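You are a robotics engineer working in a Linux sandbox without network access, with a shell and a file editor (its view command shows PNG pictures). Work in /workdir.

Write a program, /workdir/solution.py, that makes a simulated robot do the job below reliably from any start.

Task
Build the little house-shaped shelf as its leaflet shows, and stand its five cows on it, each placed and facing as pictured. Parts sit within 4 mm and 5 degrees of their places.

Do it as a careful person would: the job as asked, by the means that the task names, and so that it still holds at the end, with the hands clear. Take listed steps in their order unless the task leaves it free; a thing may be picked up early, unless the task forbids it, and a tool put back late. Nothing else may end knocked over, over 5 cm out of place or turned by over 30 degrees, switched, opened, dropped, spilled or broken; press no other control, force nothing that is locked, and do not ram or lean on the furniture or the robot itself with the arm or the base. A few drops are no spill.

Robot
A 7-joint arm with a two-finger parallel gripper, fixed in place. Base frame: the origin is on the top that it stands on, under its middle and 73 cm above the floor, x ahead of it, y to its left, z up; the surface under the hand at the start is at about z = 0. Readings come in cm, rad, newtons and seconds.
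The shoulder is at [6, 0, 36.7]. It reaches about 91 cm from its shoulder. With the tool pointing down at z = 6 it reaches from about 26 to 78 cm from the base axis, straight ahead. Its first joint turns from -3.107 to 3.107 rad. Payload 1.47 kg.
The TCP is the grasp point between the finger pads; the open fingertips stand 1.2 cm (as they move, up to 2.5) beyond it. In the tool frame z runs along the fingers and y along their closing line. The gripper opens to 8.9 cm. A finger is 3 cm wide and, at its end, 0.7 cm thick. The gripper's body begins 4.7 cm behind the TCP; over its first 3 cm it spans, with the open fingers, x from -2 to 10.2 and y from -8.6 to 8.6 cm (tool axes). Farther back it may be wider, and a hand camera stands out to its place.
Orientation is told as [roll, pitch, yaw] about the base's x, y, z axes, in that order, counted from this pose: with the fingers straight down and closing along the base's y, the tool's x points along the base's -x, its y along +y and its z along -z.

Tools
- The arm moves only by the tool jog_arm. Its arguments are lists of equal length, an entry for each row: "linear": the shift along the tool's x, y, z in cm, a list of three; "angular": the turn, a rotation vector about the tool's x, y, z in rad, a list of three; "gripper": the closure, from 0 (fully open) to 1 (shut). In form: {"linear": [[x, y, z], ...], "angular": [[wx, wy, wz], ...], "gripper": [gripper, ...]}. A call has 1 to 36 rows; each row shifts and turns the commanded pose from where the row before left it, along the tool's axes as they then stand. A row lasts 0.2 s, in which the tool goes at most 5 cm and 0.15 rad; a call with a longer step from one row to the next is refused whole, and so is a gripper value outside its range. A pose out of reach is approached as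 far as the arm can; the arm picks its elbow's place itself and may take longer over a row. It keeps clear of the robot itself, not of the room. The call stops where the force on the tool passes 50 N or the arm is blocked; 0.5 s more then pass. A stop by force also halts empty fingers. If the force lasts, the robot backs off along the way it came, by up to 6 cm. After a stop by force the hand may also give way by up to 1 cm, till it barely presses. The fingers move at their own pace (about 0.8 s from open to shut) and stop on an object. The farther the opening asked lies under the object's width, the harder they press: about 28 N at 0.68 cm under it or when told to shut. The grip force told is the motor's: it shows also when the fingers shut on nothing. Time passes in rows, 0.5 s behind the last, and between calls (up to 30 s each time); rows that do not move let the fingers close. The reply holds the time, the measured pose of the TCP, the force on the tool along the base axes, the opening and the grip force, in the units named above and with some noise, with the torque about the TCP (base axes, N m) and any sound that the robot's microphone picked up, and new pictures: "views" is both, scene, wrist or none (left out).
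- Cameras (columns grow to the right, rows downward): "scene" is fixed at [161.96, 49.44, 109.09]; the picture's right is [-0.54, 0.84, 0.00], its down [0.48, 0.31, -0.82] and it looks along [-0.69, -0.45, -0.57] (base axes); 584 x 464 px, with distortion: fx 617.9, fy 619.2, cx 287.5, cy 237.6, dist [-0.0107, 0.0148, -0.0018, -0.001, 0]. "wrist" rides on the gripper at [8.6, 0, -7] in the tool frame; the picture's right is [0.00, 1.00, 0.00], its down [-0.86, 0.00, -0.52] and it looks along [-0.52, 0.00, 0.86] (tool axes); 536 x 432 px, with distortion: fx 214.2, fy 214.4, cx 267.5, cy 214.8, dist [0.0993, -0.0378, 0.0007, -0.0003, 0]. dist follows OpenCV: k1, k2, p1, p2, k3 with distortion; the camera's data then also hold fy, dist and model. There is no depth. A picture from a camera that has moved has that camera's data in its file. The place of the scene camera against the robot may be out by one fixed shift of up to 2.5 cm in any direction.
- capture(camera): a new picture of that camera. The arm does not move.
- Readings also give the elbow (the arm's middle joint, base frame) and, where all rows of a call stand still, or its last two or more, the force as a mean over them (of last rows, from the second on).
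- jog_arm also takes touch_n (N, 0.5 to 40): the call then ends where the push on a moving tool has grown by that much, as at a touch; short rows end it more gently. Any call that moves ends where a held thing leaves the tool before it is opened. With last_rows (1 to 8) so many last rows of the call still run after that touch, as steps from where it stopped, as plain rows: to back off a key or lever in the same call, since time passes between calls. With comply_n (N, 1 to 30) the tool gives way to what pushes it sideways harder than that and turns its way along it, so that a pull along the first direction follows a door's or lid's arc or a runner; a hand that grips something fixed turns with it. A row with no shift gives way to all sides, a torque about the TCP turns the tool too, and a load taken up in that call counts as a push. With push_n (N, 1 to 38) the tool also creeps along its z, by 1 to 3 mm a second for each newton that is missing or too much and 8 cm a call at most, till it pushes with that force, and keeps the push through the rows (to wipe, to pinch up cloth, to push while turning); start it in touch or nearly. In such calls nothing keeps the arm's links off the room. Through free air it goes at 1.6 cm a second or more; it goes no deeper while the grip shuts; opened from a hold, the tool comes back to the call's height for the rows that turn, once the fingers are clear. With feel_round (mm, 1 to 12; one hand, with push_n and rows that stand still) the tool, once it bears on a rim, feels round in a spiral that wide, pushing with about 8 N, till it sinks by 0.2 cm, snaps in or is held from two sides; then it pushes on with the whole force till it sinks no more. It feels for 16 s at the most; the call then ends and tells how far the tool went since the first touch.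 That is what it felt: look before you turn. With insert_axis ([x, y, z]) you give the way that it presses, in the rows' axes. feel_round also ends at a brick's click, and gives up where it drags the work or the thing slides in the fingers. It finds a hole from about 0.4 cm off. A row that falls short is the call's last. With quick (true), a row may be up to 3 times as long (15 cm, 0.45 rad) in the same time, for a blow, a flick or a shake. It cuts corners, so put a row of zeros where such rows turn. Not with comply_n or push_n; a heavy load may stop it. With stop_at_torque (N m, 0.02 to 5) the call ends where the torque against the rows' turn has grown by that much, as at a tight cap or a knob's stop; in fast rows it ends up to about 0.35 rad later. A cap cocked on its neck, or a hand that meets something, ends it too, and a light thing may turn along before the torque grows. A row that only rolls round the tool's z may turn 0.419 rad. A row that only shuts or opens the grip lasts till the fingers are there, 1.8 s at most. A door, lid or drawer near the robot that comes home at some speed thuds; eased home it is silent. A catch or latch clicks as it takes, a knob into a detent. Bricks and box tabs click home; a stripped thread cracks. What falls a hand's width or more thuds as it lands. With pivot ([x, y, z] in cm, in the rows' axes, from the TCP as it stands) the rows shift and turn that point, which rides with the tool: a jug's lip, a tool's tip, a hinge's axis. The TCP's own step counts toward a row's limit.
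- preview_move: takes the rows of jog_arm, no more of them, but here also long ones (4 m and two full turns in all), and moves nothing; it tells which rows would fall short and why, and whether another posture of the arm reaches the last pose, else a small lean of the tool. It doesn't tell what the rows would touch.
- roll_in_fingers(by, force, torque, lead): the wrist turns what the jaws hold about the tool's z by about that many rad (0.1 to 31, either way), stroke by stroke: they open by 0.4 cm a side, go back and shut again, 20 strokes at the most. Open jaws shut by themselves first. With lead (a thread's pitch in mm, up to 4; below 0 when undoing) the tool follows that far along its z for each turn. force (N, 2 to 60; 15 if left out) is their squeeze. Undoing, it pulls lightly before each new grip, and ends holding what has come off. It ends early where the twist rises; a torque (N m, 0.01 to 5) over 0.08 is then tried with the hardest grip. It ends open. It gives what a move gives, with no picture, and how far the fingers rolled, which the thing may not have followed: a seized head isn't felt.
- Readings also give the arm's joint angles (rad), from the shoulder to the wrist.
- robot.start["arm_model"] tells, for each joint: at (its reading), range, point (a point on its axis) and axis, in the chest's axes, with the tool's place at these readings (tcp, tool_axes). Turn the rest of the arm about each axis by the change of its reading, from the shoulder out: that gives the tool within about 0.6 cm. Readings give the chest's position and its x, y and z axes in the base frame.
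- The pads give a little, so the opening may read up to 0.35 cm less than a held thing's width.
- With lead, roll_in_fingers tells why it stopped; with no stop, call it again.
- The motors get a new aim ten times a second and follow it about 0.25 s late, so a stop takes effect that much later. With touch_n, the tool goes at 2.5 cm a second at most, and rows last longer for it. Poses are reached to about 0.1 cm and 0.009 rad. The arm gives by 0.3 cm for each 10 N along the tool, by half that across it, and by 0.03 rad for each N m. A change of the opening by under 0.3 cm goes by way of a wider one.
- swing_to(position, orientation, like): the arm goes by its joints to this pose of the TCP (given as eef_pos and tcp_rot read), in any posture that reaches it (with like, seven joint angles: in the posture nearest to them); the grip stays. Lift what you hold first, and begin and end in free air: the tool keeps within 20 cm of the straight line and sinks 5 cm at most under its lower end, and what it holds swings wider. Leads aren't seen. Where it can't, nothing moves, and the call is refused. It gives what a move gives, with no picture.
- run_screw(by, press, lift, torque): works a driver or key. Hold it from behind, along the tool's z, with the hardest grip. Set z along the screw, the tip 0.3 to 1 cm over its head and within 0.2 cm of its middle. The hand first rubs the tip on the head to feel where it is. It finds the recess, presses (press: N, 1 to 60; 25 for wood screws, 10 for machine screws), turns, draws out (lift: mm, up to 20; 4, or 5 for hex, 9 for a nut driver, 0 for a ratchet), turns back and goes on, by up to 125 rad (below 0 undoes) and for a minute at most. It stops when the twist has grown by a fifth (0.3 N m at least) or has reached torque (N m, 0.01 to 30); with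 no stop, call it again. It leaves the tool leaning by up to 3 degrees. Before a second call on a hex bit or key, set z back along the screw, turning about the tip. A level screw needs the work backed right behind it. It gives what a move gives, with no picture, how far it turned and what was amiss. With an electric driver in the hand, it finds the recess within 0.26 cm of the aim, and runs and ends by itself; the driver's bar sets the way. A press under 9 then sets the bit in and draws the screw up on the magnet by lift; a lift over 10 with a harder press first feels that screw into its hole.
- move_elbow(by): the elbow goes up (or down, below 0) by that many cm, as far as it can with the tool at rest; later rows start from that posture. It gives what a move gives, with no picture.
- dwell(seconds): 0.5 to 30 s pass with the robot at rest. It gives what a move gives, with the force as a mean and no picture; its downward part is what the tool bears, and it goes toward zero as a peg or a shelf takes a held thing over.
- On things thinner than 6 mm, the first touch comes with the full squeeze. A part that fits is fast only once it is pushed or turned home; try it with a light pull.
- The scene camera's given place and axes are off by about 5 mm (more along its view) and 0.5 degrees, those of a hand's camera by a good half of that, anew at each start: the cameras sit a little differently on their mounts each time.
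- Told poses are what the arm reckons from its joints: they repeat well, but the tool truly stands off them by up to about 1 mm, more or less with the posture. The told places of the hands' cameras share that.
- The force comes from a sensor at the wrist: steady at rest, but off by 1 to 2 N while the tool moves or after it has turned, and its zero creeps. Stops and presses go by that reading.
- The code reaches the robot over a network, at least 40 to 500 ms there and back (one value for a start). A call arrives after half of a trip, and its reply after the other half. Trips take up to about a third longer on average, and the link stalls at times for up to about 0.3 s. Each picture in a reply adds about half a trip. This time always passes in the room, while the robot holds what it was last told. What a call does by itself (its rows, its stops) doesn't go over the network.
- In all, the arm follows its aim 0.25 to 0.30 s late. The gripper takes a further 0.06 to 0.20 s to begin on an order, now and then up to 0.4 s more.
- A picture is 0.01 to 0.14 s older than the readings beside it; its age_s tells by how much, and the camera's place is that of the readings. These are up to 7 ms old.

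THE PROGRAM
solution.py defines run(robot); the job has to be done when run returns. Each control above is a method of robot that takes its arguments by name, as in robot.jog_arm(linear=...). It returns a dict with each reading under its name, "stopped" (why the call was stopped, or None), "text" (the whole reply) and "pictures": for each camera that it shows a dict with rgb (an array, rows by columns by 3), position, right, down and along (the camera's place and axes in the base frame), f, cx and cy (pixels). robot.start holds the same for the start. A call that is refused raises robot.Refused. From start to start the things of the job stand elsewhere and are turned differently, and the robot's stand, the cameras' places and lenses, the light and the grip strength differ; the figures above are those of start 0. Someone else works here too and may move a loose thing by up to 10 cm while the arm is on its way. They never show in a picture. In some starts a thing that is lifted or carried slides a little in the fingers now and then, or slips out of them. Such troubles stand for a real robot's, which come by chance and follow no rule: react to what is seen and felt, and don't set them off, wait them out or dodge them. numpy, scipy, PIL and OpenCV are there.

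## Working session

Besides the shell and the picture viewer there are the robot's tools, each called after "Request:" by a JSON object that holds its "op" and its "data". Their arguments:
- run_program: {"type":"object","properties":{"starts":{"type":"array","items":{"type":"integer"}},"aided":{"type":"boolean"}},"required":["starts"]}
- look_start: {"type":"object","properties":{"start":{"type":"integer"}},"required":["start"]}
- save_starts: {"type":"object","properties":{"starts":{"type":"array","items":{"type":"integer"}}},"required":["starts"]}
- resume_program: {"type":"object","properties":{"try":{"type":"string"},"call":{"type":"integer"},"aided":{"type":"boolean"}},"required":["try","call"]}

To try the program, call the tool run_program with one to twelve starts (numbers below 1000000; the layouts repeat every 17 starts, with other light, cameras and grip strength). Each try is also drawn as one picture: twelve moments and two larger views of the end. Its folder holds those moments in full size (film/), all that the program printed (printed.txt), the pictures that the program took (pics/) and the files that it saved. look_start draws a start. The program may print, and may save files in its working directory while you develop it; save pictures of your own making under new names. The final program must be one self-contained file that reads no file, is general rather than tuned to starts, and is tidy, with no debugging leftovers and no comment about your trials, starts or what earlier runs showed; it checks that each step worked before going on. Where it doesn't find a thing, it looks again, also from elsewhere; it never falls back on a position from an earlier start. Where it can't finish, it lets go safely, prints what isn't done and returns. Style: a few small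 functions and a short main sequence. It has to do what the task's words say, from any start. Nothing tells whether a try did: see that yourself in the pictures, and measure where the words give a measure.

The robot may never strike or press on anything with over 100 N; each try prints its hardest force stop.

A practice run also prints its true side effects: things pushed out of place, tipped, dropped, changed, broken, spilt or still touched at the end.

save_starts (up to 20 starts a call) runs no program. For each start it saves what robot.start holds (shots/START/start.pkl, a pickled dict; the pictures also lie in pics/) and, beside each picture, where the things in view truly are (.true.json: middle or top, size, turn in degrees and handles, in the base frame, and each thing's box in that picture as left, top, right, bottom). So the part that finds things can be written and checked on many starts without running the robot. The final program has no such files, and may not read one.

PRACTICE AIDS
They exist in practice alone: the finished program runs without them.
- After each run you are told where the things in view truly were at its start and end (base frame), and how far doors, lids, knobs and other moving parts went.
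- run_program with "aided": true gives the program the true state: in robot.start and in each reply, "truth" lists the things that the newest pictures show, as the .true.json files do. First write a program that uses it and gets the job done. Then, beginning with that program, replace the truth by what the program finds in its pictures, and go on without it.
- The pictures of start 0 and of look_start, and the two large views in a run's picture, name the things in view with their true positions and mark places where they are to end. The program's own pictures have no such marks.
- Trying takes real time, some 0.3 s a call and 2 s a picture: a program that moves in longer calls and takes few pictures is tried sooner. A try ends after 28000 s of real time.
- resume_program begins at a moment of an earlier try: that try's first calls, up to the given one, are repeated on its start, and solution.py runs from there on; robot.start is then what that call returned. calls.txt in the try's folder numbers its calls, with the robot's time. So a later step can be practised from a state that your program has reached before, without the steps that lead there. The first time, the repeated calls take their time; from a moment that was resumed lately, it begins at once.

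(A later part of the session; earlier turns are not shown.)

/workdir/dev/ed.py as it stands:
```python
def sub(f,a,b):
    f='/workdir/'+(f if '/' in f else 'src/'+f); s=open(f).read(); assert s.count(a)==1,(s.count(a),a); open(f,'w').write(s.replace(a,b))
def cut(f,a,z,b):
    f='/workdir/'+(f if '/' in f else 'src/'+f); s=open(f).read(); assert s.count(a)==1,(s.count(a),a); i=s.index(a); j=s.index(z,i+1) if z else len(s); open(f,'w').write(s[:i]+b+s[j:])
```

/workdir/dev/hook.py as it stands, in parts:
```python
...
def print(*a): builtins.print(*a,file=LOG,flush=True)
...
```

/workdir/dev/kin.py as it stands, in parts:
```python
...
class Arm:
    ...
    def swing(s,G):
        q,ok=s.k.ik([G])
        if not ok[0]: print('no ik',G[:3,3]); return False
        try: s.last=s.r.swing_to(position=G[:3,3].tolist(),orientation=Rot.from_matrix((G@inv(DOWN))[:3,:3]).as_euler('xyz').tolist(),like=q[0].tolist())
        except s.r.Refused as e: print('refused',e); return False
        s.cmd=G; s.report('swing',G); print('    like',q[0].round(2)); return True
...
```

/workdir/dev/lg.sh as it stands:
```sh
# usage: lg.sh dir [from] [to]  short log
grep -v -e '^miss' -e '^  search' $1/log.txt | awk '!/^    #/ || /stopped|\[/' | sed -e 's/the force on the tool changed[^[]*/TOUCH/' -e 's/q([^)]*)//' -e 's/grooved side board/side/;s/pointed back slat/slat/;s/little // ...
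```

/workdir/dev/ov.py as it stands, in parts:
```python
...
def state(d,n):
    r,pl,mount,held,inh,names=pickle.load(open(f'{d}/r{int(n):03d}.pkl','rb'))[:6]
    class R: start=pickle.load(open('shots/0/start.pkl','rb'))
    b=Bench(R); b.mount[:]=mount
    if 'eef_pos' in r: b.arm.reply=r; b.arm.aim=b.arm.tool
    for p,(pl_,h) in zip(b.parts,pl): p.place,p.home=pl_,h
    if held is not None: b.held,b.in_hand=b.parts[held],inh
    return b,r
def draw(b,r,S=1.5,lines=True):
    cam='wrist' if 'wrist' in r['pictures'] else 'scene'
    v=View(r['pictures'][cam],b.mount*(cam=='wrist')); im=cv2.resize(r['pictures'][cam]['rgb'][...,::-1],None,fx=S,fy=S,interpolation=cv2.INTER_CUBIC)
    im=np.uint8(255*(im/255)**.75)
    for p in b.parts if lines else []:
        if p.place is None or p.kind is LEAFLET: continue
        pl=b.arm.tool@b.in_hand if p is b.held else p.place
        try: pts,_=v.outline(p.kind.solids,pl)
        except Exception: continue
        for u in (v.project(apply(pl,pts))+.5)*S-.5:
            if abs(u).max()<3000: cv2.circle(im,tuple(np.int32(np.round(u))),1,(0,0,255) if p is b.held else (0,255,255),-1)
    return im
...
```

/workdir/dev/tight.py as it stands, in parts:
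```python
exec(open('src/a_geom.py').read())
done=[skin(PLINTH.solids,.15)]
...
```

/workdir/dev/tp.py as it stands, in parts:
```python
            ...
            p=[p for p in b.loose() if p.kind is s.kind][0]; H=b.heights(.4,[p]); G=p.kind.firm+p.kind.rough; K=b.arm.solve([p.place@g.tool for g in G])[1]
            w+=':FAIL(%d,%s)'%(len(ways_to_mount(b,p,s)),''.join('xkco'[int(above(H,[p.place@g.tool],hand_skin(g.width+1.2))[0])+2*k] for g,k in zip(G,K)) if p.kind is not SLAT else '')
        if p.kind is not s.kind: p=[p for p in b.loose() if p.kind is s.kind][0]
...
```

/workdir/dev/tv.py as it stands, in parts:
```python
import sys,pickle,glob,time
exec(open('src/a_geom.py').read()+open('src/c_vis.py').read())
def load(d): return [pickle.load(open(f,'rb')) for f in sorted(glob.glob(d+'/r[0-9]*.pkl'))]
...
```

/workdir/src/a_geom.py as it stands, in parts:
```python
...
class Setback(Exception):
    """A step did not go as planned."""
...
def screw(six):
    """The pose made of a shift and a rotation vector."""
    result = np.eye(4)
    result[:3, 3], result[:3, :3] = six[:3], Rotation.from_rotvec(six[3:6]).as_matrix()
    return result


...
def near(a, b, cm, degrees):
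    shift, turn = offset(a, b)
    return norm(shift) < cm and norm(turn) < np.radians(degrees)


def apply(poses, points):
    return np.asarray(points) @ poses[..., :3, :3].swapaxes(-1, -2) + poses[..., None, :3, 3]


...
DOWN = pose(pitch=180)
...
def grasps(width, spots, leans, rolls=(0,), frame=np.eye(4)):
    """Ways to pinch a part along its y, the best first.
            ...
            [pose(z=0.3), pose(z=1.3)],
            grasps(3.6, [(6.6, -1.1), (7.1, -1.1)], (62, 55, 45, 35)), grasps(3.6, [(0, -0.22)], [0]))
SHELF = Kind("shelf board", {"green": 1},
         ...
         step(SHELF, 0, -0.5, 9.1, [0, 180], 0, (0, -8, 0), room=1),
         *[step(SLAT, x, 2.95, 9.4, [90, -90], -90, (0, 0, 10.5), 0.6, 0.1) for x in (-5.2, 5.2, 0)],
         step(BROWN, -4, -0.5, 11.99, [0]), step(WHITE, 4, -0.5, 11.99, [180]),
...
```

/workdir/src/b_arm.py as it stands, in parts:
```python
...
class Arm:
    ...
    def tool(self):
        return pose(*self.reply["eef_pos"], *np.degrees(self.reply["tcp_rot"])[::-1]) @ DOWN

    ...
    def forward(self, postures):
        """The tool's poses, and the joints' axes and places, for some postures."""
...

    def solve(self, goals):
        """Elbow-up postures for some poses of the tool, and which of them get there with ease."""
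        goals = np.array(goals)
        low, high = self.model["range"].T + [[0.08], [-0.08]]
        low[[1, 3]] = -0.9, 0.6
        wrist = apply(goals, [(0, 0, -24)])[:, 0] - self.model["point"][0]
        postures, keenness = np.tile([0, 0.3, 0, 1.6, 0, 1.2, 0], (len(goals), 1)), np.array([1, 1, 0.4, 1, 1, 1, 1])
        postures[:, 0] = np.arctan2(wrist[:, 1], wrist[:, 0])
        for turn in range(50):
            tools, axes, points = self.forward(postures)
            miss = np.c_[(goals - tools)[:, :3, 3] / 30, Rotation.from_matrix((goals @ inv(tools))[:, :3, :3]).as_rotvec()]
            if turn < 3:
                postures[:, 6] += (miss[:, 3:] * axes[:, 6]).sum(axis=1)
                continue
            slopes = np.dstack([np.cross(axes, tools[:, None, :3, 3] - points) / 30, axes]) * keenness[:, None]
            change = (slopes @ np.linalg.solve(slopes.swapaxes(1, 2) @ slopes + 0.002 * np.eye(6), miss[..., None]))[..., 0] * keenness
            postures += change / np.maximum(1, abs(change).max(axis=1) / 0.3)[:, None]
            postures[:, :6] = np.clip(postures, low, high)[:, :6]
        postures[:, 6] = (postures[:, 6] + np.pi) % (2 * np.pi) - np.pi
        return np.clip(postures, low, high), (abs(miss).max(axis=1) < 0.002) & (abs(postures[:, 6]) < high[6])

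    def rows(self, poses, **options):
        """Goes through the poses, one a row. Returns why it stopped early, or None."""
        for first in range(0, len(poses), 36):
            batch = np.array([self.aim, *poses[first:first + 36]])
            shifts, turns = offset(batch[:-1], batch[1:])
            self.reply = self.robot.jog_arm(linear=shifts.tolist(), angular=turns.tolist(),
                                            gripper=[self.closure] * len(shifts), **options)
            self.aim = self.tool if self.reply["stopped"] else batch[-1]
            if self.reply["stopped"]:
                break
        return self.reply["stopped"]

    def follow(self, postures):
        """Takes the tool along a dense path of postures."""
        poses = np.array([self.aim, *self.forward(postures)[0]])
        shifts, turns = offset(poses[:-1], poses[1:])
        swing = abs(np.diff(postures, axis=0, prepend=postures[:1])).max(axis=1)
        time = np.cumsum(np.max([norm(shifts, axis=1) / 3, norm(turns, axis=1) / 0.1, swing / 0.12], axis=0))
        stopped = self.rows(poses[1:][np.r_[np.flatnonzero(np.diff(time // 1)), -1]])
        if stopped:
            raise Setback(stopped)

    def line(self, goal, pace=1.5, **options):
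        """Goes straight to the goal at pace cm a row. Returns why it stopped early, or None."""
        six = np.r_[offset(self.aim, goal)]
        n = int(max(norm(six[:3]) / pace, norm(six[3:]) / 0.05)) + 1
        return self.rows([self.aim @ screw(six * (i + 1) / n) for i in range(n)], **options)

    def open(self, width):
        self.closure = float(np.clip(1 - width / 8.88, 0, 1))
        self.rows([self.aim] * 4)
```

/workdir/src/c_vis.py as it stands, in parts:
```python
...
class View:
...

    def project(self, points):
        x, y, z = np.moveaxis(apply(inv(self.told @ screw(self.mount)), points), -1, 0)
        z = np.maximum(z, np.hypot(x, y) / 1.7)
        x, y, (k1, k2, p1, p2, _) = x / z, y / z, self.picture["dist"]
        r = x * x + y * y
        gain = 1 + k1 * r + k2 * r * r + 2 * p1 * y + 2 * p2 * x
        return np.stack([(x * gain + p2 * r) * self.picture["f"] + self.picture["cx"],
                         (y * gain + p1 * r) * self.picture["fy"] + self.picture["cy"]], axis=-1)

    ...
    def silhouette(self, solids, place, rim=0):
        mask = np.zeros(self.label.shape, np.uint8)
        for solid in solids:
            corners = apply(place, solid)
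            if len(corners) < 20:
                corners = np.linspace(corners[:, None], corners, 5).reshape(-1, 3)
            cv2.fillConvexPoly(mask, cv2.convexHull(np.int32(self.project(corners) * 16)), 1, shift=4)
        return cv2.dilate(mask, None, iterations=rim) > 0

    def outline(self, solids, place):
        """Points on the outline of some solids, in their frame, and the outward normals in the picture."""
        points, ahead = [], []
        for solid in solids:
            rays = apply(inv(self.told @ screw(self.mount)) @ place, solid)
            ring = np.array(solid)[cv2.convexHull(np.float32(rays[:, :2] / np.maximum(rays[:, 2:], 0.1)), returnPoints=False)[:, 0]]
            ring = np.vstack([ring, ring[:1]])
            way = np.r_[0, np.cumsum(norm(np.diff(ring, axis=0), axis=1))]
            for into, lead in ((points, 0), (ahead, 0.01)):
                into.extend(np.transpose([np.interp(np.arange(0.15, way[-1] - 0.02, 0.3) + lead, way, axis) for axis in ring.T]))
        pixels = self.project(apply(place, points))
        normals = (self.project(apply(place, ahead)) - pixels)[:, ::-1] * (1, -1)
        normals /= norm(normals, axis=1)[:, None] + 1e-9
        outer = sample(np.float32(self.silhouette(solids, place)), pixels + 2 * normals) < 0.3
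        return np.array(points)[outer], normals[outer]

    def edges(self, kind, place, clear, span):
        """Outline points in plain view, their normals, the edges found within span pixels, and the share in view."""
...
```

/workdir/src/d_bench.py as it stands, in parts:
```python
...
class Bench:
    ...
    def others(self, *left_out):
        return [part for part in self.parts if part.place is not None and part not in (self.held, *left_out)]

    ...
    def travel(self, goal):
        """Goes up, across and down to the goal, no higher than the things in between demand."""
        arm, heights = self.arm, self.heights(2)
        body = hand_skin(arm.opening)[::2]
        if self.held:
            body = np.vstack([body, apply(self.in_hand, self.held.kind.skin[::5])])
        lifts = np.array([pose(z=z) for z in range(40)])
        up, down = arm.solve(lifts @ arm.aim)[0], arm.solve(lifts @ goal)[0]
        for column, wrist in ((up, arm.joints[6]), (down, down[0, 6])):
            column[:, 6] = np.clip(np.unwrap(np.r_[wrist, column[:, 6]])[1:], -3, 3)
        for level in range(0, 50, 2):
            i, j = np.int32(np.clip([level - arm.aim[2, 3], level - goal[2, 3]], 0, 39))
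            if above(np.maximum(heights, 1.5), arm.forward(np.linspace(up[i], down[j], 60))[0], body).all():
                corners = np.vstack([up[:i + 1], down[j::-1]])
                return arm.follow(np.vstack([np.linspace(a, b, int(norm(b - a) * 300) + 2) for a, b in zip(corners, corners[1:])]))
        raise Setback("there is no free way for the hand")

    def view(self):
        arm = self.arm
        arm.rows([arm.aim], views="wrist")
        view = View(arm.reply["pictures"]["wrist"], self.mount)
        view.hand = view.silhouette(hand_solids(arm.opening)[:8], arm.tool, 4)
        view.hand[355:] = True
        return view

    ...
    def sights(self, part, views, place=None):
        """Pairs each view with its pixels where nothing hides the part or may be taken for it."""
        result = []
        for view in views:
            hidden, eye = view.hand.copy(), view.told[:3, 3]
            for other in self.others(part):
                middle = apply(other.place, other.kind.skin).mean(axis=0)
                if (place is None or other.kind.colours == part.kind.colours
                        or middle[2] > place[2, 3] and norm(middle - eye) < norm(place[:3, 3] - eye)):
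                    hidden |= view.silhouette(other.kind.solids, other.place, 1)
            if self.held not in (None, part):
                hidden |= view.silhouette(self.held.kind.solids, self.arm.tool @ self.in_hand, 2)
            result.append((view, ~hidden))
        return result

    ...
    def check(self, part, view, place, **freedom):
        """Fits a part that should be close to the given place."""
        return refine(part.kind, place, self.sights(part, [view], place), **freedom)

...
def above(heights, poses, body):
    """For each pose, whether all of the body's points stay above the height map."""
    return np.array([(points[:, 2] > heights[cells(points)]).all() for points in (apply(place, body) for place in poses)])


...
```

```bash
cd /workdir; cat runs/010_start11/log.txt | cut -c1-200
```

```text
    #1 jog 32  t7 (44.89 -20.04 29.99) F(-1.0 1.3 0.0) w 8.88 0.1 q(0.0 -0.3 -0.5 2.5 0.0 0.6 -0.6)  
    #2 jog 2  t8 (44.93 -20.00 30.00) F(-0.9 1.2 -0.2) w 8.88 0.0 q(0.0 -0.3 -0.5 2.5 0.0 0.6 -0.6)  
+ aim (0.03 -0.00 -0.00) err (-0.01 -0.04 -0.02)(0.2 0.0 0.2) (0.023 -0.300 -0.548 2.499 0.040 0.599 -0.560) t9.6 (-1.00 1.20 -0.10) (-0.170 -0.140 -0.070)
+ aim (0.06 -0.00 -0.00) err (-0.05 -0.04 -0.02)(0.2 0.0 0.2) (0.023 -0.300 -0.548 2.499 0.040 0.599 -0.560) t10.7 (-0.90 1.30 -0.10) (-0.180 -0.120 -0.070)
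+ aim (0.09 -0.00 -0.00) err (-0.00 0.08 -0.03)(0.2 0.0 0.2) (0.023 -0.300 -0.546 2.499 0.040 0.597 -0.557) t11.7 (-1.20 1.00 -0.10) (-0.140 -0.160 -0.050)
+ aim (0.12 -0.00 -0.00) err (-0.04 0.07 -0.02)(0.2 0.0 0.2) (0.023 -0.300 -0.546 2.499 0.040 0.597 -0.559) t12.8 (-1.10 1.00 -0.10) (-0.140 -0.150 -0.050)
+ aim (0.15 -0.00 -0.00) err (-0.00 0.01 -0.02)(0.2 0.0 0.2) (0.024 -0.295 -0.548 2.496 0.044 0.597 -0.560) t13.9 (-1.20 1.30 -0.40) (-0.180 -0.180 -0.070)
+ aim (0.18 -0.00 -0.00) err (-0.03 0.02 -0.02)(0.2 0.0 0.2) (0.024 -0.297 -0.548 2.498 0.042 0.597 -0.560) t15.0 (-1.20 1.20 -0.40) (-0.170 -0.190 -0.060)
+ aim (0.21 -0.00 -0.00) err (-0.06 0.02 -0.02)(0.2 0.0 0.2) (0.024 -0.297 -0.548 2.498 0.042 0.597 -0.560) t16.0 (-1.20 1.30 -0.40) (-0.180 -0.180 -0.070)
+ aim (0.24 -0.00 -0.00) err (-0.09 0.02 -0.02)(0.2 0.0 0.2) (0.024 -0.297 -0.548 2.498 0.042 0.597 -0.560) t17.2 (-1.00 1.40 -0.50) (-0.190 -0.170 -0.070)
+ aim (0.27 -0.00 -0.00) err (0.06 0.05 -0.04)(0.2 0.0 0.2) (0.028 -0.291 -0.546 2.494 0.045 0.597 -0.559) t18.2 (-0.70 1.20 -0.50) (-0.170 -0.120 -0.060)
+ aim (0.30 -0.00 -0.00) err (0.02 0.05 -0.04)(0.2 0.0 0.2) (0.028 -0.291 -0.548 2.494 0.045 0.597 -0.560) t19.3 (-0.60 1.20 -0.40) (-0.170 -0.100 -0.060)
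+ aim (0.33 -0.00 -0.00) err (-0.01 0.05 -0.04)(0.2 0.0 0.2) (0.028 -0.291 -0.546 2.494 0.045 0.597 -0.560) t20.4 (-0.70 1.00 -0.30) (-0.140 -0.110 -0.040)
+ aim (0.36 -0.00 -0.00) err (0.02 -0.01 -0.04)(0.2 0.0 0.2) (0.030 -0.288 -0.550 2.491 0.049 0.597 -0.562) t21.5 (-0.70 1.10 -0.40) (-0.160 -0.110 -0.060)
+ aim (0.39 -0.00 -0.00) err (-0.02 0.00 -0.03)(0.2 0.0 0.2) (0.030 -0.288 -0.548 2.491 0.049 0.597 -0.562) t22.6 (-0.80 1.10 -0.40) (-0.150 -0.130 -0.060)
+ aim (0.42 -0.00 -0.00) err (-0.05 -0.01 -0.03)(0.2 0.0 0.2) (0.030 -0.288 -0.548 2.491 0.049 0.597 -0.562) t23.7 (-0.80 1.00 -0.30) (-0.140 -0.130 -0.050)
0 aim (0.42 -0.00 -0.00) err (-0.05 -0.01 -0.03)(0.2 0.0 0.2) (0.030 -0.288 -0.548 2.491 0.049 0.597 -0.562) t25.2 (-0.80 1.00 -0.30) (-0.140 -0.120 -0.050)
0 aim (0.42 -0.00 -0.00) err (-0.05 0.00 -0.03)(0.2 0.0 0.2) (0.030 -0.288 -0.548 2.491 0.049 0.597 -0.562) t26.7 (-0.70 0.90 -0.30) (-0.130 -0.110 -0.050)
0 aim (0.42 -0.00 -0.00) err (-0.05 0.00 -0.03)(0.2 0.0 0.2) (0.030 -0.288 -0.548 2.491 0.049 0.597 -0.562) t28.1 (-0.80 0.90 -0.30) (-0.130 -0.130 -0.050)
- aim (0.39 -0.00 -0.00) err (-0.02 -0.01 -0.03)(0.2 0.0 0.2) (0.030 -0.288 -0.548 2.491 0.049 0.597 -0.562) t29.2 (-1.00 1.00 -0.20) (-0.140 -0.140 -0.050)
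- aim (0.36 -0.00 -0.00) err (0.01 -0.01 -0.03)(0.2 0.0 0.2) (0.030 -0.288 -0.548 2.491 0.049 0.597 -0.562) t30.3 (-0.90 1.00 -0.20) (-0.150 -0.130 -0.050)
- aim (0.33 -0.00 -0.00) err (0.04 -0.01 -0.03)(0.2 0.0 0.2) (0.030 -0.288 -0.548 2.491 0.049 0.597 -0.562) t31.3 (-1.10 1.00 -0.10) (-0.150 -0.150 -0.050)
- aim (0.30 -0.00 -0.00) err (-0.02 0.06 -0.03)(0.2 0.0 0.2) (0.026 -0.291 -0.546 2.494 0.045 0.597 -0.560) t32.4 (-1.30 1.00 -0.30) (-0.140 -0.180 -0.050)
- aim (0.27 -0.00 -0.00) err (0.02 0.05 -0.03)(0.2 0.0 0.2) (0.028 -0.291 -0.548 2.494 0.045 0.597 -0.560) t33.5 (-1.20 1.10 -0.40) (-0.150 -0.180 -0.060)
- aim (0.24 -0.00 -0.00) err (0.05 0.05 -0.03)(0.2 0.0 0.2) (0.028 -0.291 -0.548 2.494 0.045 0.597 -0.560) t34.6 (-1.30 1.00 -0.10) (-0.130 -0.180 -0.050)
- aim (0.21 -0.00 -0.00) err (-0.07 0.00 -0.03)(0.2 0.0 0.2) (0.024 -0.297 -0.548 2.498 0.044 0.597 -0.560) t35.6 (-1.10 1.20 0.10) (-0.170 -0.140 -0.060)
- aim (0.18 -0.00 -0.00) err (-0.03 0.01 -0.03)(0.2 0.0 0.2) (0.024 -0.295 -0.548 2.498 0.044 0.597 -0.560) t36.7 (-0.90 1.30 -0.10) (-0.180 -0.120 -0.070)
v aim (0.18 -0.00 -0.00) err (-0.02 -0.01 0.01)(0.2 0.0 0.1) (0.024 -0.295 -0.548 2.496 0.044 0.599 -0.560) t38.1 (-1.10 1.40 -0.10) (-0.180 -0.150 -0.070)
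v aim (0.18 -0.00 -0.00) err (-0.01 -0.01 0.02)(0.2 0.0 0.1) (0.024 -0.295 -0.546 2.496 0.044 0.599 -0.560) t39.6 (-0.90 0.90 -0.20) (-0.130 -0.130 -0.040)
v aim (0.18 -0.00 -0.00) err (0.03 -0.03 0.03)(0.2 0.0 0.1) (0.024 -0.295 -0.546 2.494 0.044 0.600 -0.560) t41.1 (-0.50 1.30 0.20) (-0.180 -0.050 -0.060)
v aim (0.18 -0.00 -0.00) err (0.01 -0.02 -0.08)(0.2 0.0 0.1) (0.024 -0.293 -0.546 2.496 0.045 0.597 -0.562) t42.5 (-0.80 1.10 0.20) (-0.150 -0.090 -0.050)
v aim (0.18 -0.00 -0.00) err (0.03 -0.03 -0.07)(0.2 0.0 0.1) (0.024 -0.293 -0.546 2.496 0.045 0.597 -0.562) t44.0 (-0.80 1.40 0.00) (-0.190 -0.100 -0.070)
(-0.323 -0.149 -0.014 2.335 -0.434 0.884 1.499)
sw aim (0.00 0.00 0.00) err (0.05 -0.03 -0.02)(-0.1 0.0 -0.1) (-0.264 -0.147 -0.072 2.332 -0.445 0.887 1.510) t47.4 (-1.00 0.90 0.00) (-0.130 -0.130 0.050)
sw0 aim (0.00 0.00 0.00) err (0.04 -0.03 -0.03)(0.0 0.0 0.0) (-0.264 -0.147 -0.073 2.334 -0.445 0.885 1.508) t48.6 (-0.90 1.00 0.10) (-0.140 -0.120 0.040)
dn aim (0.00 0.00 -8.00) err (0.02 0.02 -0.05)(0.0 0.1 -0.1) (-0.281 0.002 -0.082 2.423 -0.545 0.665 1.634) t50.7 (-0.90 0.90 0.10) (-0.130 -0.120 0.040)
(0.519 -0.012 -0.020 2.161 -0.474 1.295 -0.870)
sw aim (0.00 30.00 0.00) err (0.03 0.00 -0.01)(-0.0 0.1 0.1) (0.168 -0.010 0.330 2.161 -0.471 1.293 -0.876) t54.6 (-0.50 -0.40 -0.10) (0.050 -0.060 0.040)
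sw0 aim (0.00 30.00 0.00) err (0.03 0.00 -0.01)(-0.0 0.1 0.0) (0.168 -0.012 0.330 2.161 -0.469 1.293 -0.874) t55.9 (-0.60 -0.30 -0.20) (0.030 -0.060 0.040)
dn aim (-0.00 30.00 -8.00) err (-0.03 -0.01 0.00)(-0.1 0.1 0.0) (0.169 0.122 0.319 2.250 -0.557 1.115 -0.744) t57.9 (-0.80 -0.50 0.10) (0.070 -0.090 0.060)
(-0.616 0.184 -0.015 1.895 -0.298 1.501 2.597)
sw aim (-10.00 -10.00 0.00) err (0.02 -0.02 0.05)(-0.2 0.0 -0.1) (-0.538 0.185 -0.099 1.895 -0.286 1.497 2.588) t62.7 (-0.80 0.10 -0.10) (-0.010 -0.090 0.010)
sw0 aim (-10.00 -10.00 0.00) err (0.03 0.01 0.04)(-0.1 0.0 0.1) (-0.538 0.185 -0.099 1.895 -0.286 1.497 2.588) t64.0 (-0.90 0.00 -0.20) (0.010 -0.100 0.000)
dn aim (-10.00 -10.00 -8.00) err (0.04 -0.04 -0.01)(-0.1 0.1 -0.1) (-0.597 0.290 -0.045 1.995 -0.305 1.302 2.648) t66.1 (-0.70 -0.10 0.00) (0.030 -0.080 -0.010)
```

View /workdir/runs/010_start11/pics/000_scene.png

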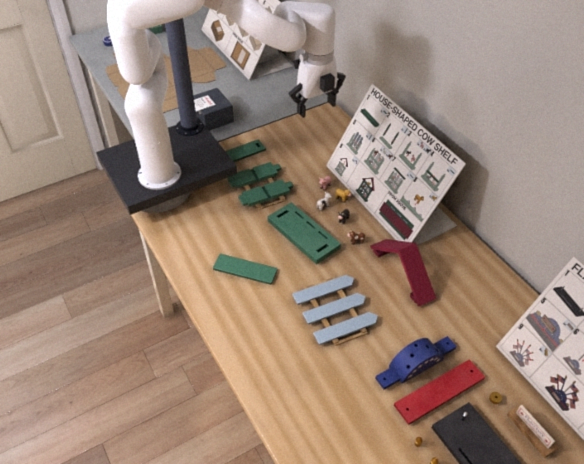

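```bash
cd /workdir; cat > dev/p.py <<'E'
from ed import *
cut('c_vis.py','    def project(self','        z = np.max','''    def local(self, points):
        return apply(inv(self.told @ screw(self.mount)), points)

    def project(self, points):
        x, y, z = np.moveaxis(self.local(points), -1, 0)
''')
sub('c_vis.py','''            cv2.fillConvexPoly(mask, cv2.convexHull(np.int32(self.project(corners) * 16)), 1, shift=4)
        return cv2.dilate(mask, None, iterations=rim) > 0
''','''            corners = corners[self.local(corners)[:, 2] > 0.5]
            if len(corners):
                cv2.fillConvexPoly(mask, cv2.convexHull(np.int32(self.project(corners) * 16)), 1, shift=4)
        return cv2.dilate(mask, None, iterations=rim) > 0

    def depths(self, kind, place):
        """How far away a part is, at its pixels and those close by."""
        points, depths = apply(place, kind.skin), np.full(self.label.shape, 999, np.float32)
        pixels = np.int32(self.project(points))[:, ::-1]
        shown = ((pixels >= 0) & (pixels < depths.shape)).all(axis=1)
        np.minimum.at(depths, tuple(pixels[shown].T), np.float32(norm(self.local(points[shown]), axis=1)))
        return cv2.erode(depths, np.ones((15, 15)))
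''')
sub('c_vis.py','rays = apply(inv(self.told @ screw(self.mount)) @ place, solid)','rays = self.local(apply(place, solid))')
cut('d_bench.py','            hidden, eye = view.hand','            if self.held not in','''            hidden, depths = view.hand.copy(), 999 if place is None else view.depths(part.kind, place)
            for other in self.others(part):
                in_front = other.kind.colours == part.kind.colours or place is None or view.depths(other.kind, other.place) < depths
                hidden |= view.silhouette(other.kind.solids, other.place, 1) & in_front
''')
E
python dev/p.py; cat > dev/t1.py <<'E'
import sys; sys.argv=sys.argv[:1]; __name__='x'
exec(open('dev/ov.py').read())
import re
for d in ('runs/009_start13','runs/009_start1','runs/009_start3'):
    L=open(d+'/log.txt').read().split('\n')
    for a,l,nx in zip(L,L[1:],L[3:]):
        if 'views' in a and l.startswith('  check') and "'touch_n': 6" in nx:
            n=int(a.split()[0][1:]); b,r=state(d,n); name=l[8:l.index(' q')]
            p=min([p for p in b.parts if p.kind.name==name],key=lambda p:norm((p.place-b.arm.tool)[:3,3]))
            b.arm.rows=lambda *a,**k:None; v=b.view(); pl=p.place.copy(); pl[2,3]=min([x[2,3] for x in p.kind.rests],key=lambda z:abs(z-pl[2,3]))
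            m=b.check(p,v,pl,play=(3,3,.001,.001,.001,.5)); (v,clear),=b.sights(p,[v],m.place)
            pts,nrm,found,_=v.edges(p.kind,m.place,clear,2); e=((found-v.project(apply(m.place,pts)))*nrm).sum(1); mm=e*v.local(apply(m.place,pts))[:,2]/21.4
            m2=b.check(p,v,pl,play=(3,3,1,.001,.001,.5))
            print(d[-2:],n,name[:6],'q%.2f'%m.quality,'bias px %.2f mm %.2f sd %.2f'%(np.nanmedian(e),np.nanmedian(mm),np.nanstd(e)),'LRUD',[round(float(np.nanmedian(e[nrm@u>.7])),2) for u in([-1,0],[1,0],[0,-1],[0,1])],'free z %.2f'%(m2.place-pl)[2,3])
E
python dev/t1.py 2>/dev/null
```

```text
13 20 side b q0.37 bias px 0.64 mm 0.27 sd 1.02 LRUD [1.7, 0.56, -0.25, -0.07] free z 0.10
13 43 side b q0.74 bias px 0.14 mm 0.12 sd 0.61 LRUD [0.51, 0.16, -0.32, -0.31] free z 0.06
13 69 black  q0.71 bias px 0.16 mm 0.13 sd 0.85 LRUD [1.24, 0.08, 0.2, 0.25] free z 0.33
t1 20 side b q0.92 bias px 0.09 mm 0.06 sd 0.48 LRUD [0.11, 0.05, 0.09, 0.31] free z 0.04
t1 45 side b q0.88 bias px -0.06 mm -0.04 sd 0.57 LRUD [-0.03, -0.06, 0.06, -1.67] free z -0.02
t1 67 black  q0.68 bias px 0.14 mm 0.11 sd 0.80 LRUD [1.12, 0.12, 0.05, -0.03] free z 0.42
t1 93 pink c q0.66 bias px 0.17 mm 0.14 sd 0.84 LRUD [1.28, 0.13, 0.12, 0.05] free z 0.34
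t1 123 shelf  q0.58 bias px 0.16 mm 0.09 sd 0.77 LRUD [1.66, 0.12, nan, 0.01] free z 0.27
t1 147 slat q0.95 bias px 0.10 mm 0.10 sd 0.37 LRUD [0.16, 0.12, -0.1, -0.07] free z 0.02
t1 172 roof q0.91 bias px -0.46 mm -0.35 sd 0.45 LRUD [-0.63, -0.37, -1.52, -0.36] free z -0.12
t3 20 side b q0.95 bias px 0.03 mm 0.02 sd 0.37 LRUD [-0.02, 0.01, 0.5, 0.06] free z 0.00
t3 35 side b q0.89 bias px 0.20 mm 0.14 sd 0.52 LRUD [0.18, 0.33, -0.21, -0.32] free z 0.06
t3 64 side b q0.96 bias px 0.23 mm 0.11 sd 0.29 LRUD [0.22, 0.29, nan, 0.24] free z 0.03
t3 79 side b q0.89 bias px 0.11 mm 0.08 sd 0.50 LRUD [0.13, 0.11, -0.26, -0.15] free z 0.04
t3 105 black  q0.70 bias px 0.07 mm 0.05 sd 0.75 LRUD [0.14, 0.01, 0.08, 0.07] free z 0.11
t3 131 pink c q0.70 bias px 0.18 mm 0.15 sd 0.73 LRUD [1.19, 0.04, 0.21, 0.21] free z 0.18
t3 156 shelf  q0.76 bias px 0.38 mm 0.27 sd 0.60 LRUD [0.24, 1.31, 0.0, nan] free z 0.24
t3 180 roof q0.87 bias px -0.43 mm -0.35 sd 0.52 LRUD [-0.45, -0.47, -1.92, -0.3] free z -0.14
t3 195 slat q0.80 bias px 0.25 mm 0.18 sd 0.36 LRUD [0.33, 0.25, -0.28, -0.09] free z 0.05
t3 202 slat q0.86 bias px 0.30 mm 0.22 sd 0.28 LRUD [0.34, 0.26, 0.2, 0.05] free z 0.08
t3 226 slat q0.76 bias px -0.07 mm -0.07 sd 0.57 LRUD [-0.05, -0.07, nan, -0.08] free z 0.02
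t3 304 white  q0.68 bias px 0.10 mm 0.07 sd 1.03 LRUD [0.1, 0.1, -0.04, 0.4] free z 0.26
t3 359 yellow q0.62 bias px 0.46 mm 0.39 sd 1.02 LRUD [0.58, 0.46, -0.34, 0.53] free z 0.33
t3 384 roof q0.96 bias px -0.23 mm -0.13 sd 0.26 LRUD [-0.44, -0.26, nan, -0.15] free z -0.06
```

```bash
cd /workdir; cat > dev/zoom.py <<'E'
# zoom.py out dir:n:partindex ...
import sys; A=sys.argv[1:]; __name__='x'
exec(open('dev/ov.py').read()); ims=[]
for a in A[1:]:
    d,n,i=a.split(':'); b,r=state('runs/'+d.replace('s','_start'),n.strip('-')); p=b.parts[int(i)]; b.arm.rows=lambda *a,**k:None; v=b.view()
    pl=b.arm.tool@b.in_hand if p is b.held else p.place
    if p is not b.held: pl=b.check(p,v,pl).place
    pts,_=v.outline(p.kind.solids,pl); u=v.project(apply(pl,pts)); uc=np.clip(u,0,(536,432)); c=(uc.min(0)+uc.max(0))/2; S=430/np.ptp(uc,axis=0).max()
    M=np.array([[S,0,250-S*c[0]],[0,S,250-S*c[1]]]); im=cv2.warpAffine(r['pictures']['wrist']['rgb'][...,::-1].copy(),M,(500,500),flags=cv2.INTER_CUBIC); im=np.uint8(255*(im/255)**.75)
    for q in (u*S+M[:,2]) if '-' not in n else []: cv2.circle(im,tuple(np.int32(np.round(q))),1,(0,0,255),-1)
    ims.append(im)
c=min(len(ims),3 if len(ims)<7 else 4)
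while len(ims)%c: ims.append(ims[0]*0)
cv2.imwrite(A[0],np.vstack([np.hstack(ims[i:i+c]) for i in range(0,len(ims),c)]))
E
python dev/zoom.py v/a.png 009s1:123:4 009s3:156:4 009s1:93:11 009s3:359:10 009s1:99:11 009s3:365:10
```

```text
(no output)
```

View /workdir/v/a.png

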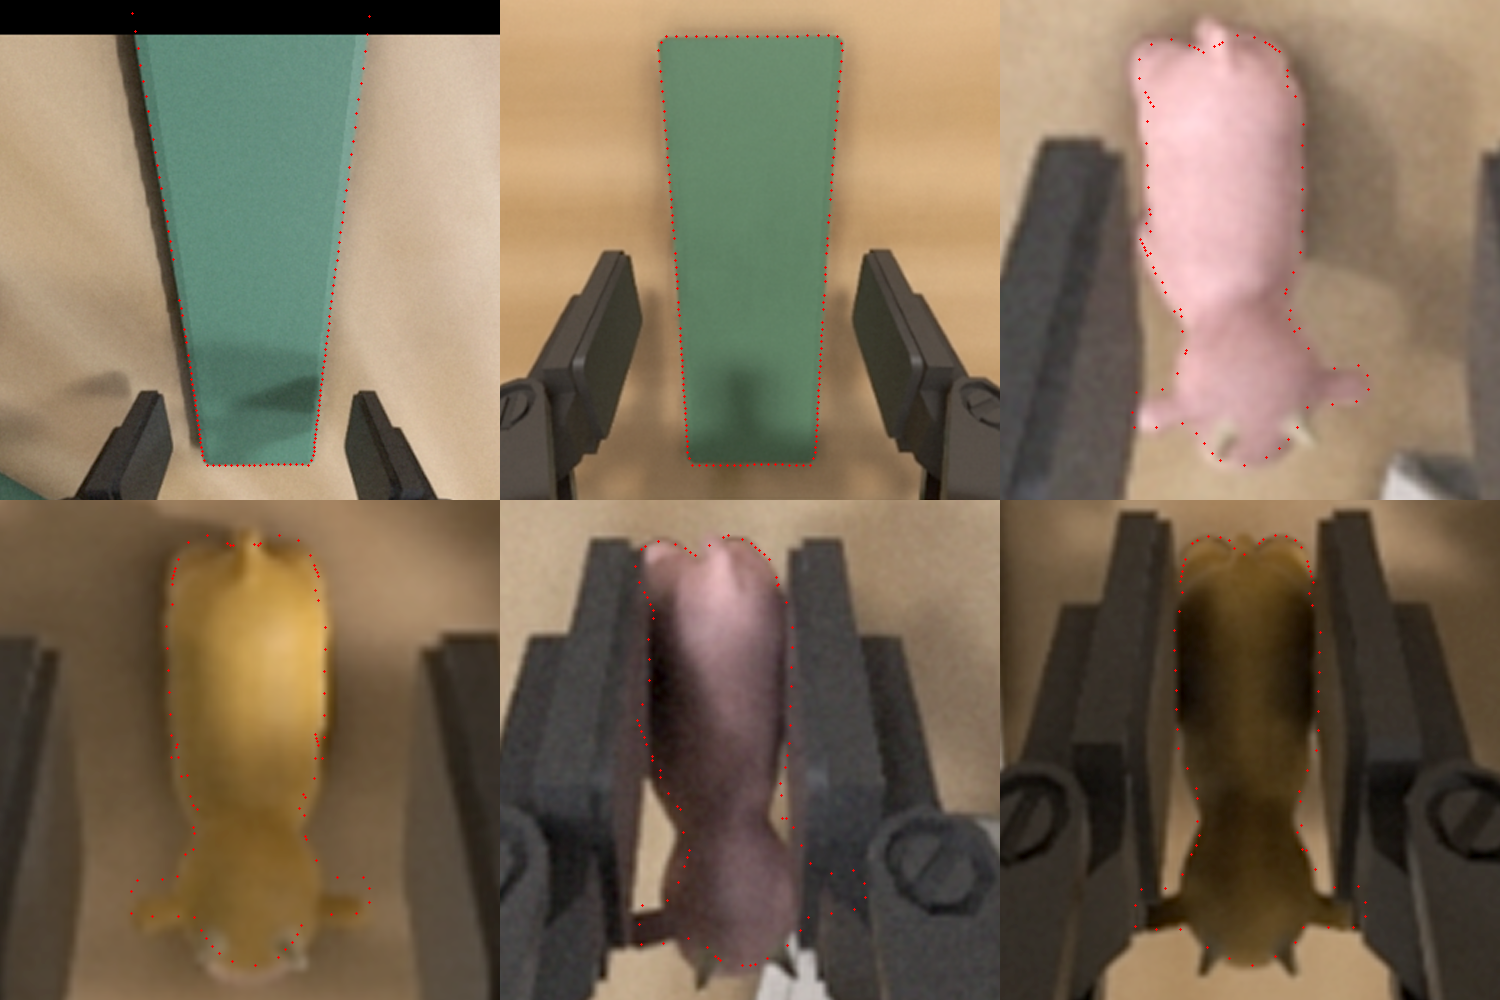

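```bash
cd /workdir
cat > dev/p.py <<'E'
from ed import *
cut('b_arm.py','    def solve(','    def rows(','''    def solve(self, goals, seed=None):
        """Postures for some poses of the tool, near the seed or elbow-up, and which of them get there with ease."""
        goals = np.array(goals)
        low, high = self.model["range"].T + [[0.2], [-0.2]]
        low[[1, 3]] = -0.9, 0.6
        postures, keenness = np.tile([0, 0.3, 0, 1.6, 0, 1.2, 0], (len(goals), 1)), np.array([1, 1, 0.4, 1, 0.7, 1, 1])
        wrist = apply(goals, [(0, 0, -24)])[:, 0] - self.model["point"][0]
        postures[:, 0] = np.arctan2(wrist[:, 1], wrist[:, 0])
        if seed is not None:
            postures[:] = seed
        for turn in range(50):
            tools, axes, points = self.forward(postures)
            miss = np.c_[(goals - tools)[:, :3, 3] / 30, Rotation.from_matrix((goals @ inv(tools))[:, :3, :3]).as_rotvec()]
            if seed is None and turn in (0, 1, 2, 25):
                postures[:, 6] = (postures[:, 6] + (miss[:, 3:] * axes[:, 6]).sum(axis=1) + np.pi) % (2 * np.pi) - np.pi
                continue
            slopes = np.dstack([np.cross(axes, tools[:, None, :3, 3] - points) / 30, axes]) * keenness[:, None]
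            change = (slopes @ np.linalg.solve(slopes.swapaxes(1, 2) @ slopes + 0.002 * np.eye(6), miss[..., None]))[..., 0] * keenness
            postures += change / np.maximum(1, abs(change).max(axis=1) / 0.3)[:, None]
            bounded = 6 if seed is None and turn < 25 else 7
            postures[:, :bounded] = np.clip(postures, low, high)[:, :bounded]
        return postures, abs(miss).max(axis=1) < 0.003

''')
cut('b_arm.py','    def follow(','    def line(','''    def swing(self, start, end):
        """Goes by the joints from one posture to another, in stages that keep it on that path."""
        stages = np.linspace(start, end, int(abs(end - start).max() / 1.2) + 2)[1:]
        for posture, tool in zip(stages, self.forward(stages)[0]):
            angles = Rotation.from_matrix((tool @ inv(DOWN))[:3, :3]).as_euler("xyz")
            self.reply = self.robot.swing_to(position=tool[:3, 3].tolist(), orientation=angles.tolist(), like=posture.tolist())
            self.aim = self.tool if self.reply["stopped"] else tool
            if self.reply["stopped"]:
                raise Setback(self.reply["stopped"])

    def go(self, goal, pace=1.5):
        """Goes straight to the goal through what should be free air."""
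        if not near(self.aim, goal, 0.01, 0.05) and self.line(goal, pace):
            raise Setback(self.reply["stopped"])

''')
cut('d_bench.py','        up, down = arm.solve','        raise Setback("there is no free way','''        rise, fall = arm.solve(lifts @ arm.aim, arm.joints)[0], arm.solve(lifts @ goal, arm.solve([goal])[0][0])[0]
        for level in range(0, 50, 2):
            i, j = np.int32(np.clip([level - arm.aim[2, 3], level - goal[2, 3]], 0, 39))
            path = arm.forward(np.linspace(rise[i], fall[j], 60))[0]
            if above(np.maximum(heights, 1.5), path, body).all():
                arm.go(path[0] if i else arm.aim, 2.5)
                arm.swing(rise[i], fall[j])
                return arm.go(goal, 2.5)
''')
sub('a_geom.py','grasps(3.6, [(6.6, -1.1), (7.1, -1.1)], (62, 55, 45, 35)),','grasps(3.6, [(1.8, -1.05), (1.8, -0.7)], (45, 35, 55)) + grasps(3.6, [(6.6, -1.05), (7.1, -1.05)], (62, 55, 45, 35)),')
sub('a_geom.py','(0, 0, 10.5), 0.6, 0.1)','(0, 1.5, 3), 0, 0.1)')
E
python dev/p.py; sed -i 's/ways_to_mount(b,p,s)/ways_to_mount(b,s)/' dev/tp.py; time sh dev/tp.sh; python - <<'E'
import pickle
L=pickle.load(open('/workdir/dev/layouts.pkl','rb'))
for t in L[3]:
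    if 'batten' in t['name'] or 'slat' in t['name']: print(t)
E
```

```text
0 7 sid:2 sid:24P:0 bla:2 pin:1 she:1 sla:roo0P:6b sla:22b sla:FAIL(12,) bro:46P:3 whi:0P:19 top:35P:5 yel:3 roo:0
1 6 sid:0 sid:0 bla:1 pin:1 she:1 sla:6b sla:6b sla:roo6P:9b bro:19P:3 whi:0P:19 top:2 yel:0 roo:6
2 5 sid:0 sid:24P:0 bla:14 pin:1 she:1 sla:roo5P:6b sla:6b sla:9b bro:0P:3 whi:5P:19 top:0 yel:1 roo:5
3 5 sid:32P:5 sid:25P:0 bla:2 pin:13 she:1 sla:roo5P:6b sla:6b sla:9b bro:18 whi:19 top:0 yel:0 roo:5
4 19 sid:pin4P:bro3P:bro1P:bro1P sid:24P:0 bla:1 pin:1 she:1 sla:6b sla:roo6P:6b sla:9b bro:3 whi:0P:19 top:2 yel:0 roo:5
5 21 sid:yel4P:she0P:she0P:she0P sid:25P:0 bla:2 pin:1 she:1 sla:6b sla:7b sla:roo0P:9b bro:0P:3 whi:1P:19 top:0 yel:4 roo:0
6 5 sid:0 sid:0 bla:62P:1 pin:11 she:10 sla:6b sla:6b sla:9b bro:4P:3 whi:1P:19 top:0 yel:0 roo:0
7 6 sid:6 sid:9 bla:2 pin:6 she:1 sla:roo0P:0b sla:1b sla:28P:3b bro:32P:18 whi:4 top:0 yel:31P:2 roo:0
8 5 sid:24P:0 sid:24P:0 bla:1 pin:1 she:1 sla:7b sla:roo0P:6b sla:9b bro:3 whi:1P:19 top:1 yel:0 roo:0
9 5 sid:8 sid:11 bla:4 pin:3 she:10 sla:1b sla:28P:1b sla:FAIL(14,) bro:0P:18 whi:4 top:0 yel:0 roo:3
10 5 sid:2 sid:24P:0 bla:2 pin:20P:1 she:1 sla:23b sla:roo5P:6b sla:9b bro:3 whi:19 top:0 yel:0 roo:5
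11 5 sid:9 sid:6 bla:2 pin:1 she:1b sla:1b sla:28P:1b sla:28P:4b bro:13P:18 whi:8P:4 top:4 yel:16 roo:2
12 14 sid:24P:0 sid:she1P:she0P:she0P:she0P bla:1 pin:1 she:1 sla:2b sla:6b sla:9b bro:18 whi:12P:19 top:13P:0 yel:7 roo:2
13 4 sid:6 sid:11 bla:1 pin:11 she:10 sla:0b sla:0b sla:4b bro:3 whi:19 top:1 yel:1 roo:1
14 4 sid:0 sid:24P:5 bla:13 pin:1 she:5 sla:7b sla:roo2P:6b sla:9b bro:6 whi:19 top:0 yel:3 roo:2
15 19 sid:0 sid:top0P:she15P:FAIL(20,kkkkkkkxkkxkxxxxxxxxxxxxkkkkkkkkkkkkkkkkkkkkkkkkxoxo) bla:2 pin:FAIL(6,kkkkkkkkkkkkkkkkkkkkkkkkkkkkkkkkkkkkkkkkkkkkkkkkkkkkkkkkkkkkkkkkkkxxkkkkkkkxxk) she:20 sla:roo0P:roo0P:roo0P:roo0P sla:6b sla:6P:16 bro:3 whi:61P:19 top:0 yel:62P:0 roo:0
16 6 sid:26P:8 sid:25P:0 bla:2 pin:1 she:1 sla:roo5P:6b sla:6b sla:9b bro:3 whi:31P:19 top:2 yel:0 roo:5
{'name': 'pointed back slat', 'centre': [25.3, -17.7, 1.3], 'size': [3.6, 0.6, 17.6], 'yaw': -178.0, 'tilt': 90, 'foot_top_z': [1.0, 1.6], 'box': [310, 114, 427, 146]}
{'name': 'pointed back slat', 'centre': [18.6, -18.0, 1.3], 'size': [3.6, 0.6, 17.6], 'yaw': -178.0, 'tilt': 90, 'foot_top_z': [1.0, 1.6], 'box': [313, 60, 444, 100]}
{'name': 'pointed back slat', 'centre': [11.9, -18.2, 1.3], 'size': [3.6, 0.6, 17.6], 'yaw': -178.0, 'tilt': 90, 'foot_top_z': [1.0, 1.6], 'box': [316, -6, 464, 42]}
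{'name': 'pine batten frame', 'centre': [18.6, -17.7, 0.5], 'size': [19.8, 9.2, 1.0], 'yaw': -178.0, 'tilt': 0, 'foot_top_z': [0.0, 1.0], 'box': [333, -16, 431, 151]}
real	1m12.191s
user	2m20.774s
sys	0m2.217s
```

```bash
cd /workdir; grep -n -A12 'PLAN slat : slat 2 home' runs/009_start3/log.txt | sed -e 's/the force on the tool changed[^[]*/TOUCH/' | cut -c1-140 | sed -n 8,14p; python dev/ov.py v/a.png 009s3:195-,226-,253-,199-
```

```text
318-    #195 jog 1 {'views': 'wrist'} t438 (25.49 -25.19 5.83) F(-0.2 0.3 -0.1) w 4.85 0.0 q(-0.9 0.6 -0.2 2.1 0.4 1.2 -3.1)  
319-  check slat q0.80 v1.00 (-0.10 -0.01 0.02)(0.0 -0.0 -0.3)
320-    #196 jog 1  t439 (25.55 -25.09 4.86) F(0.0 0.1 0.1) w 4.85 0.0 q(-0.9 0.7 -0.2 2.1 0.4 1.2 -3.1)  
321-    #197 jog 5 {'touch_n': 6} t441 (25.58 -25.21 3.39) F(-0.3 0.1 -0.1) w 4.85 0.2 q(-1.0 0.7 -0.1 2.1 0.4 1.1 -3.1) stopped in row 5: T
322-the fingers met something beside the slat
323:PLAN slat : slat 2 home
324-    #198 jog 30  t448 (25.28 -17.72 15.94) F(-0.2 -0.1 -0.2) w 4.85 0.1 q(-0.8 -0.4 0.1 3.0 0.0 0.5 -0.0)  
```

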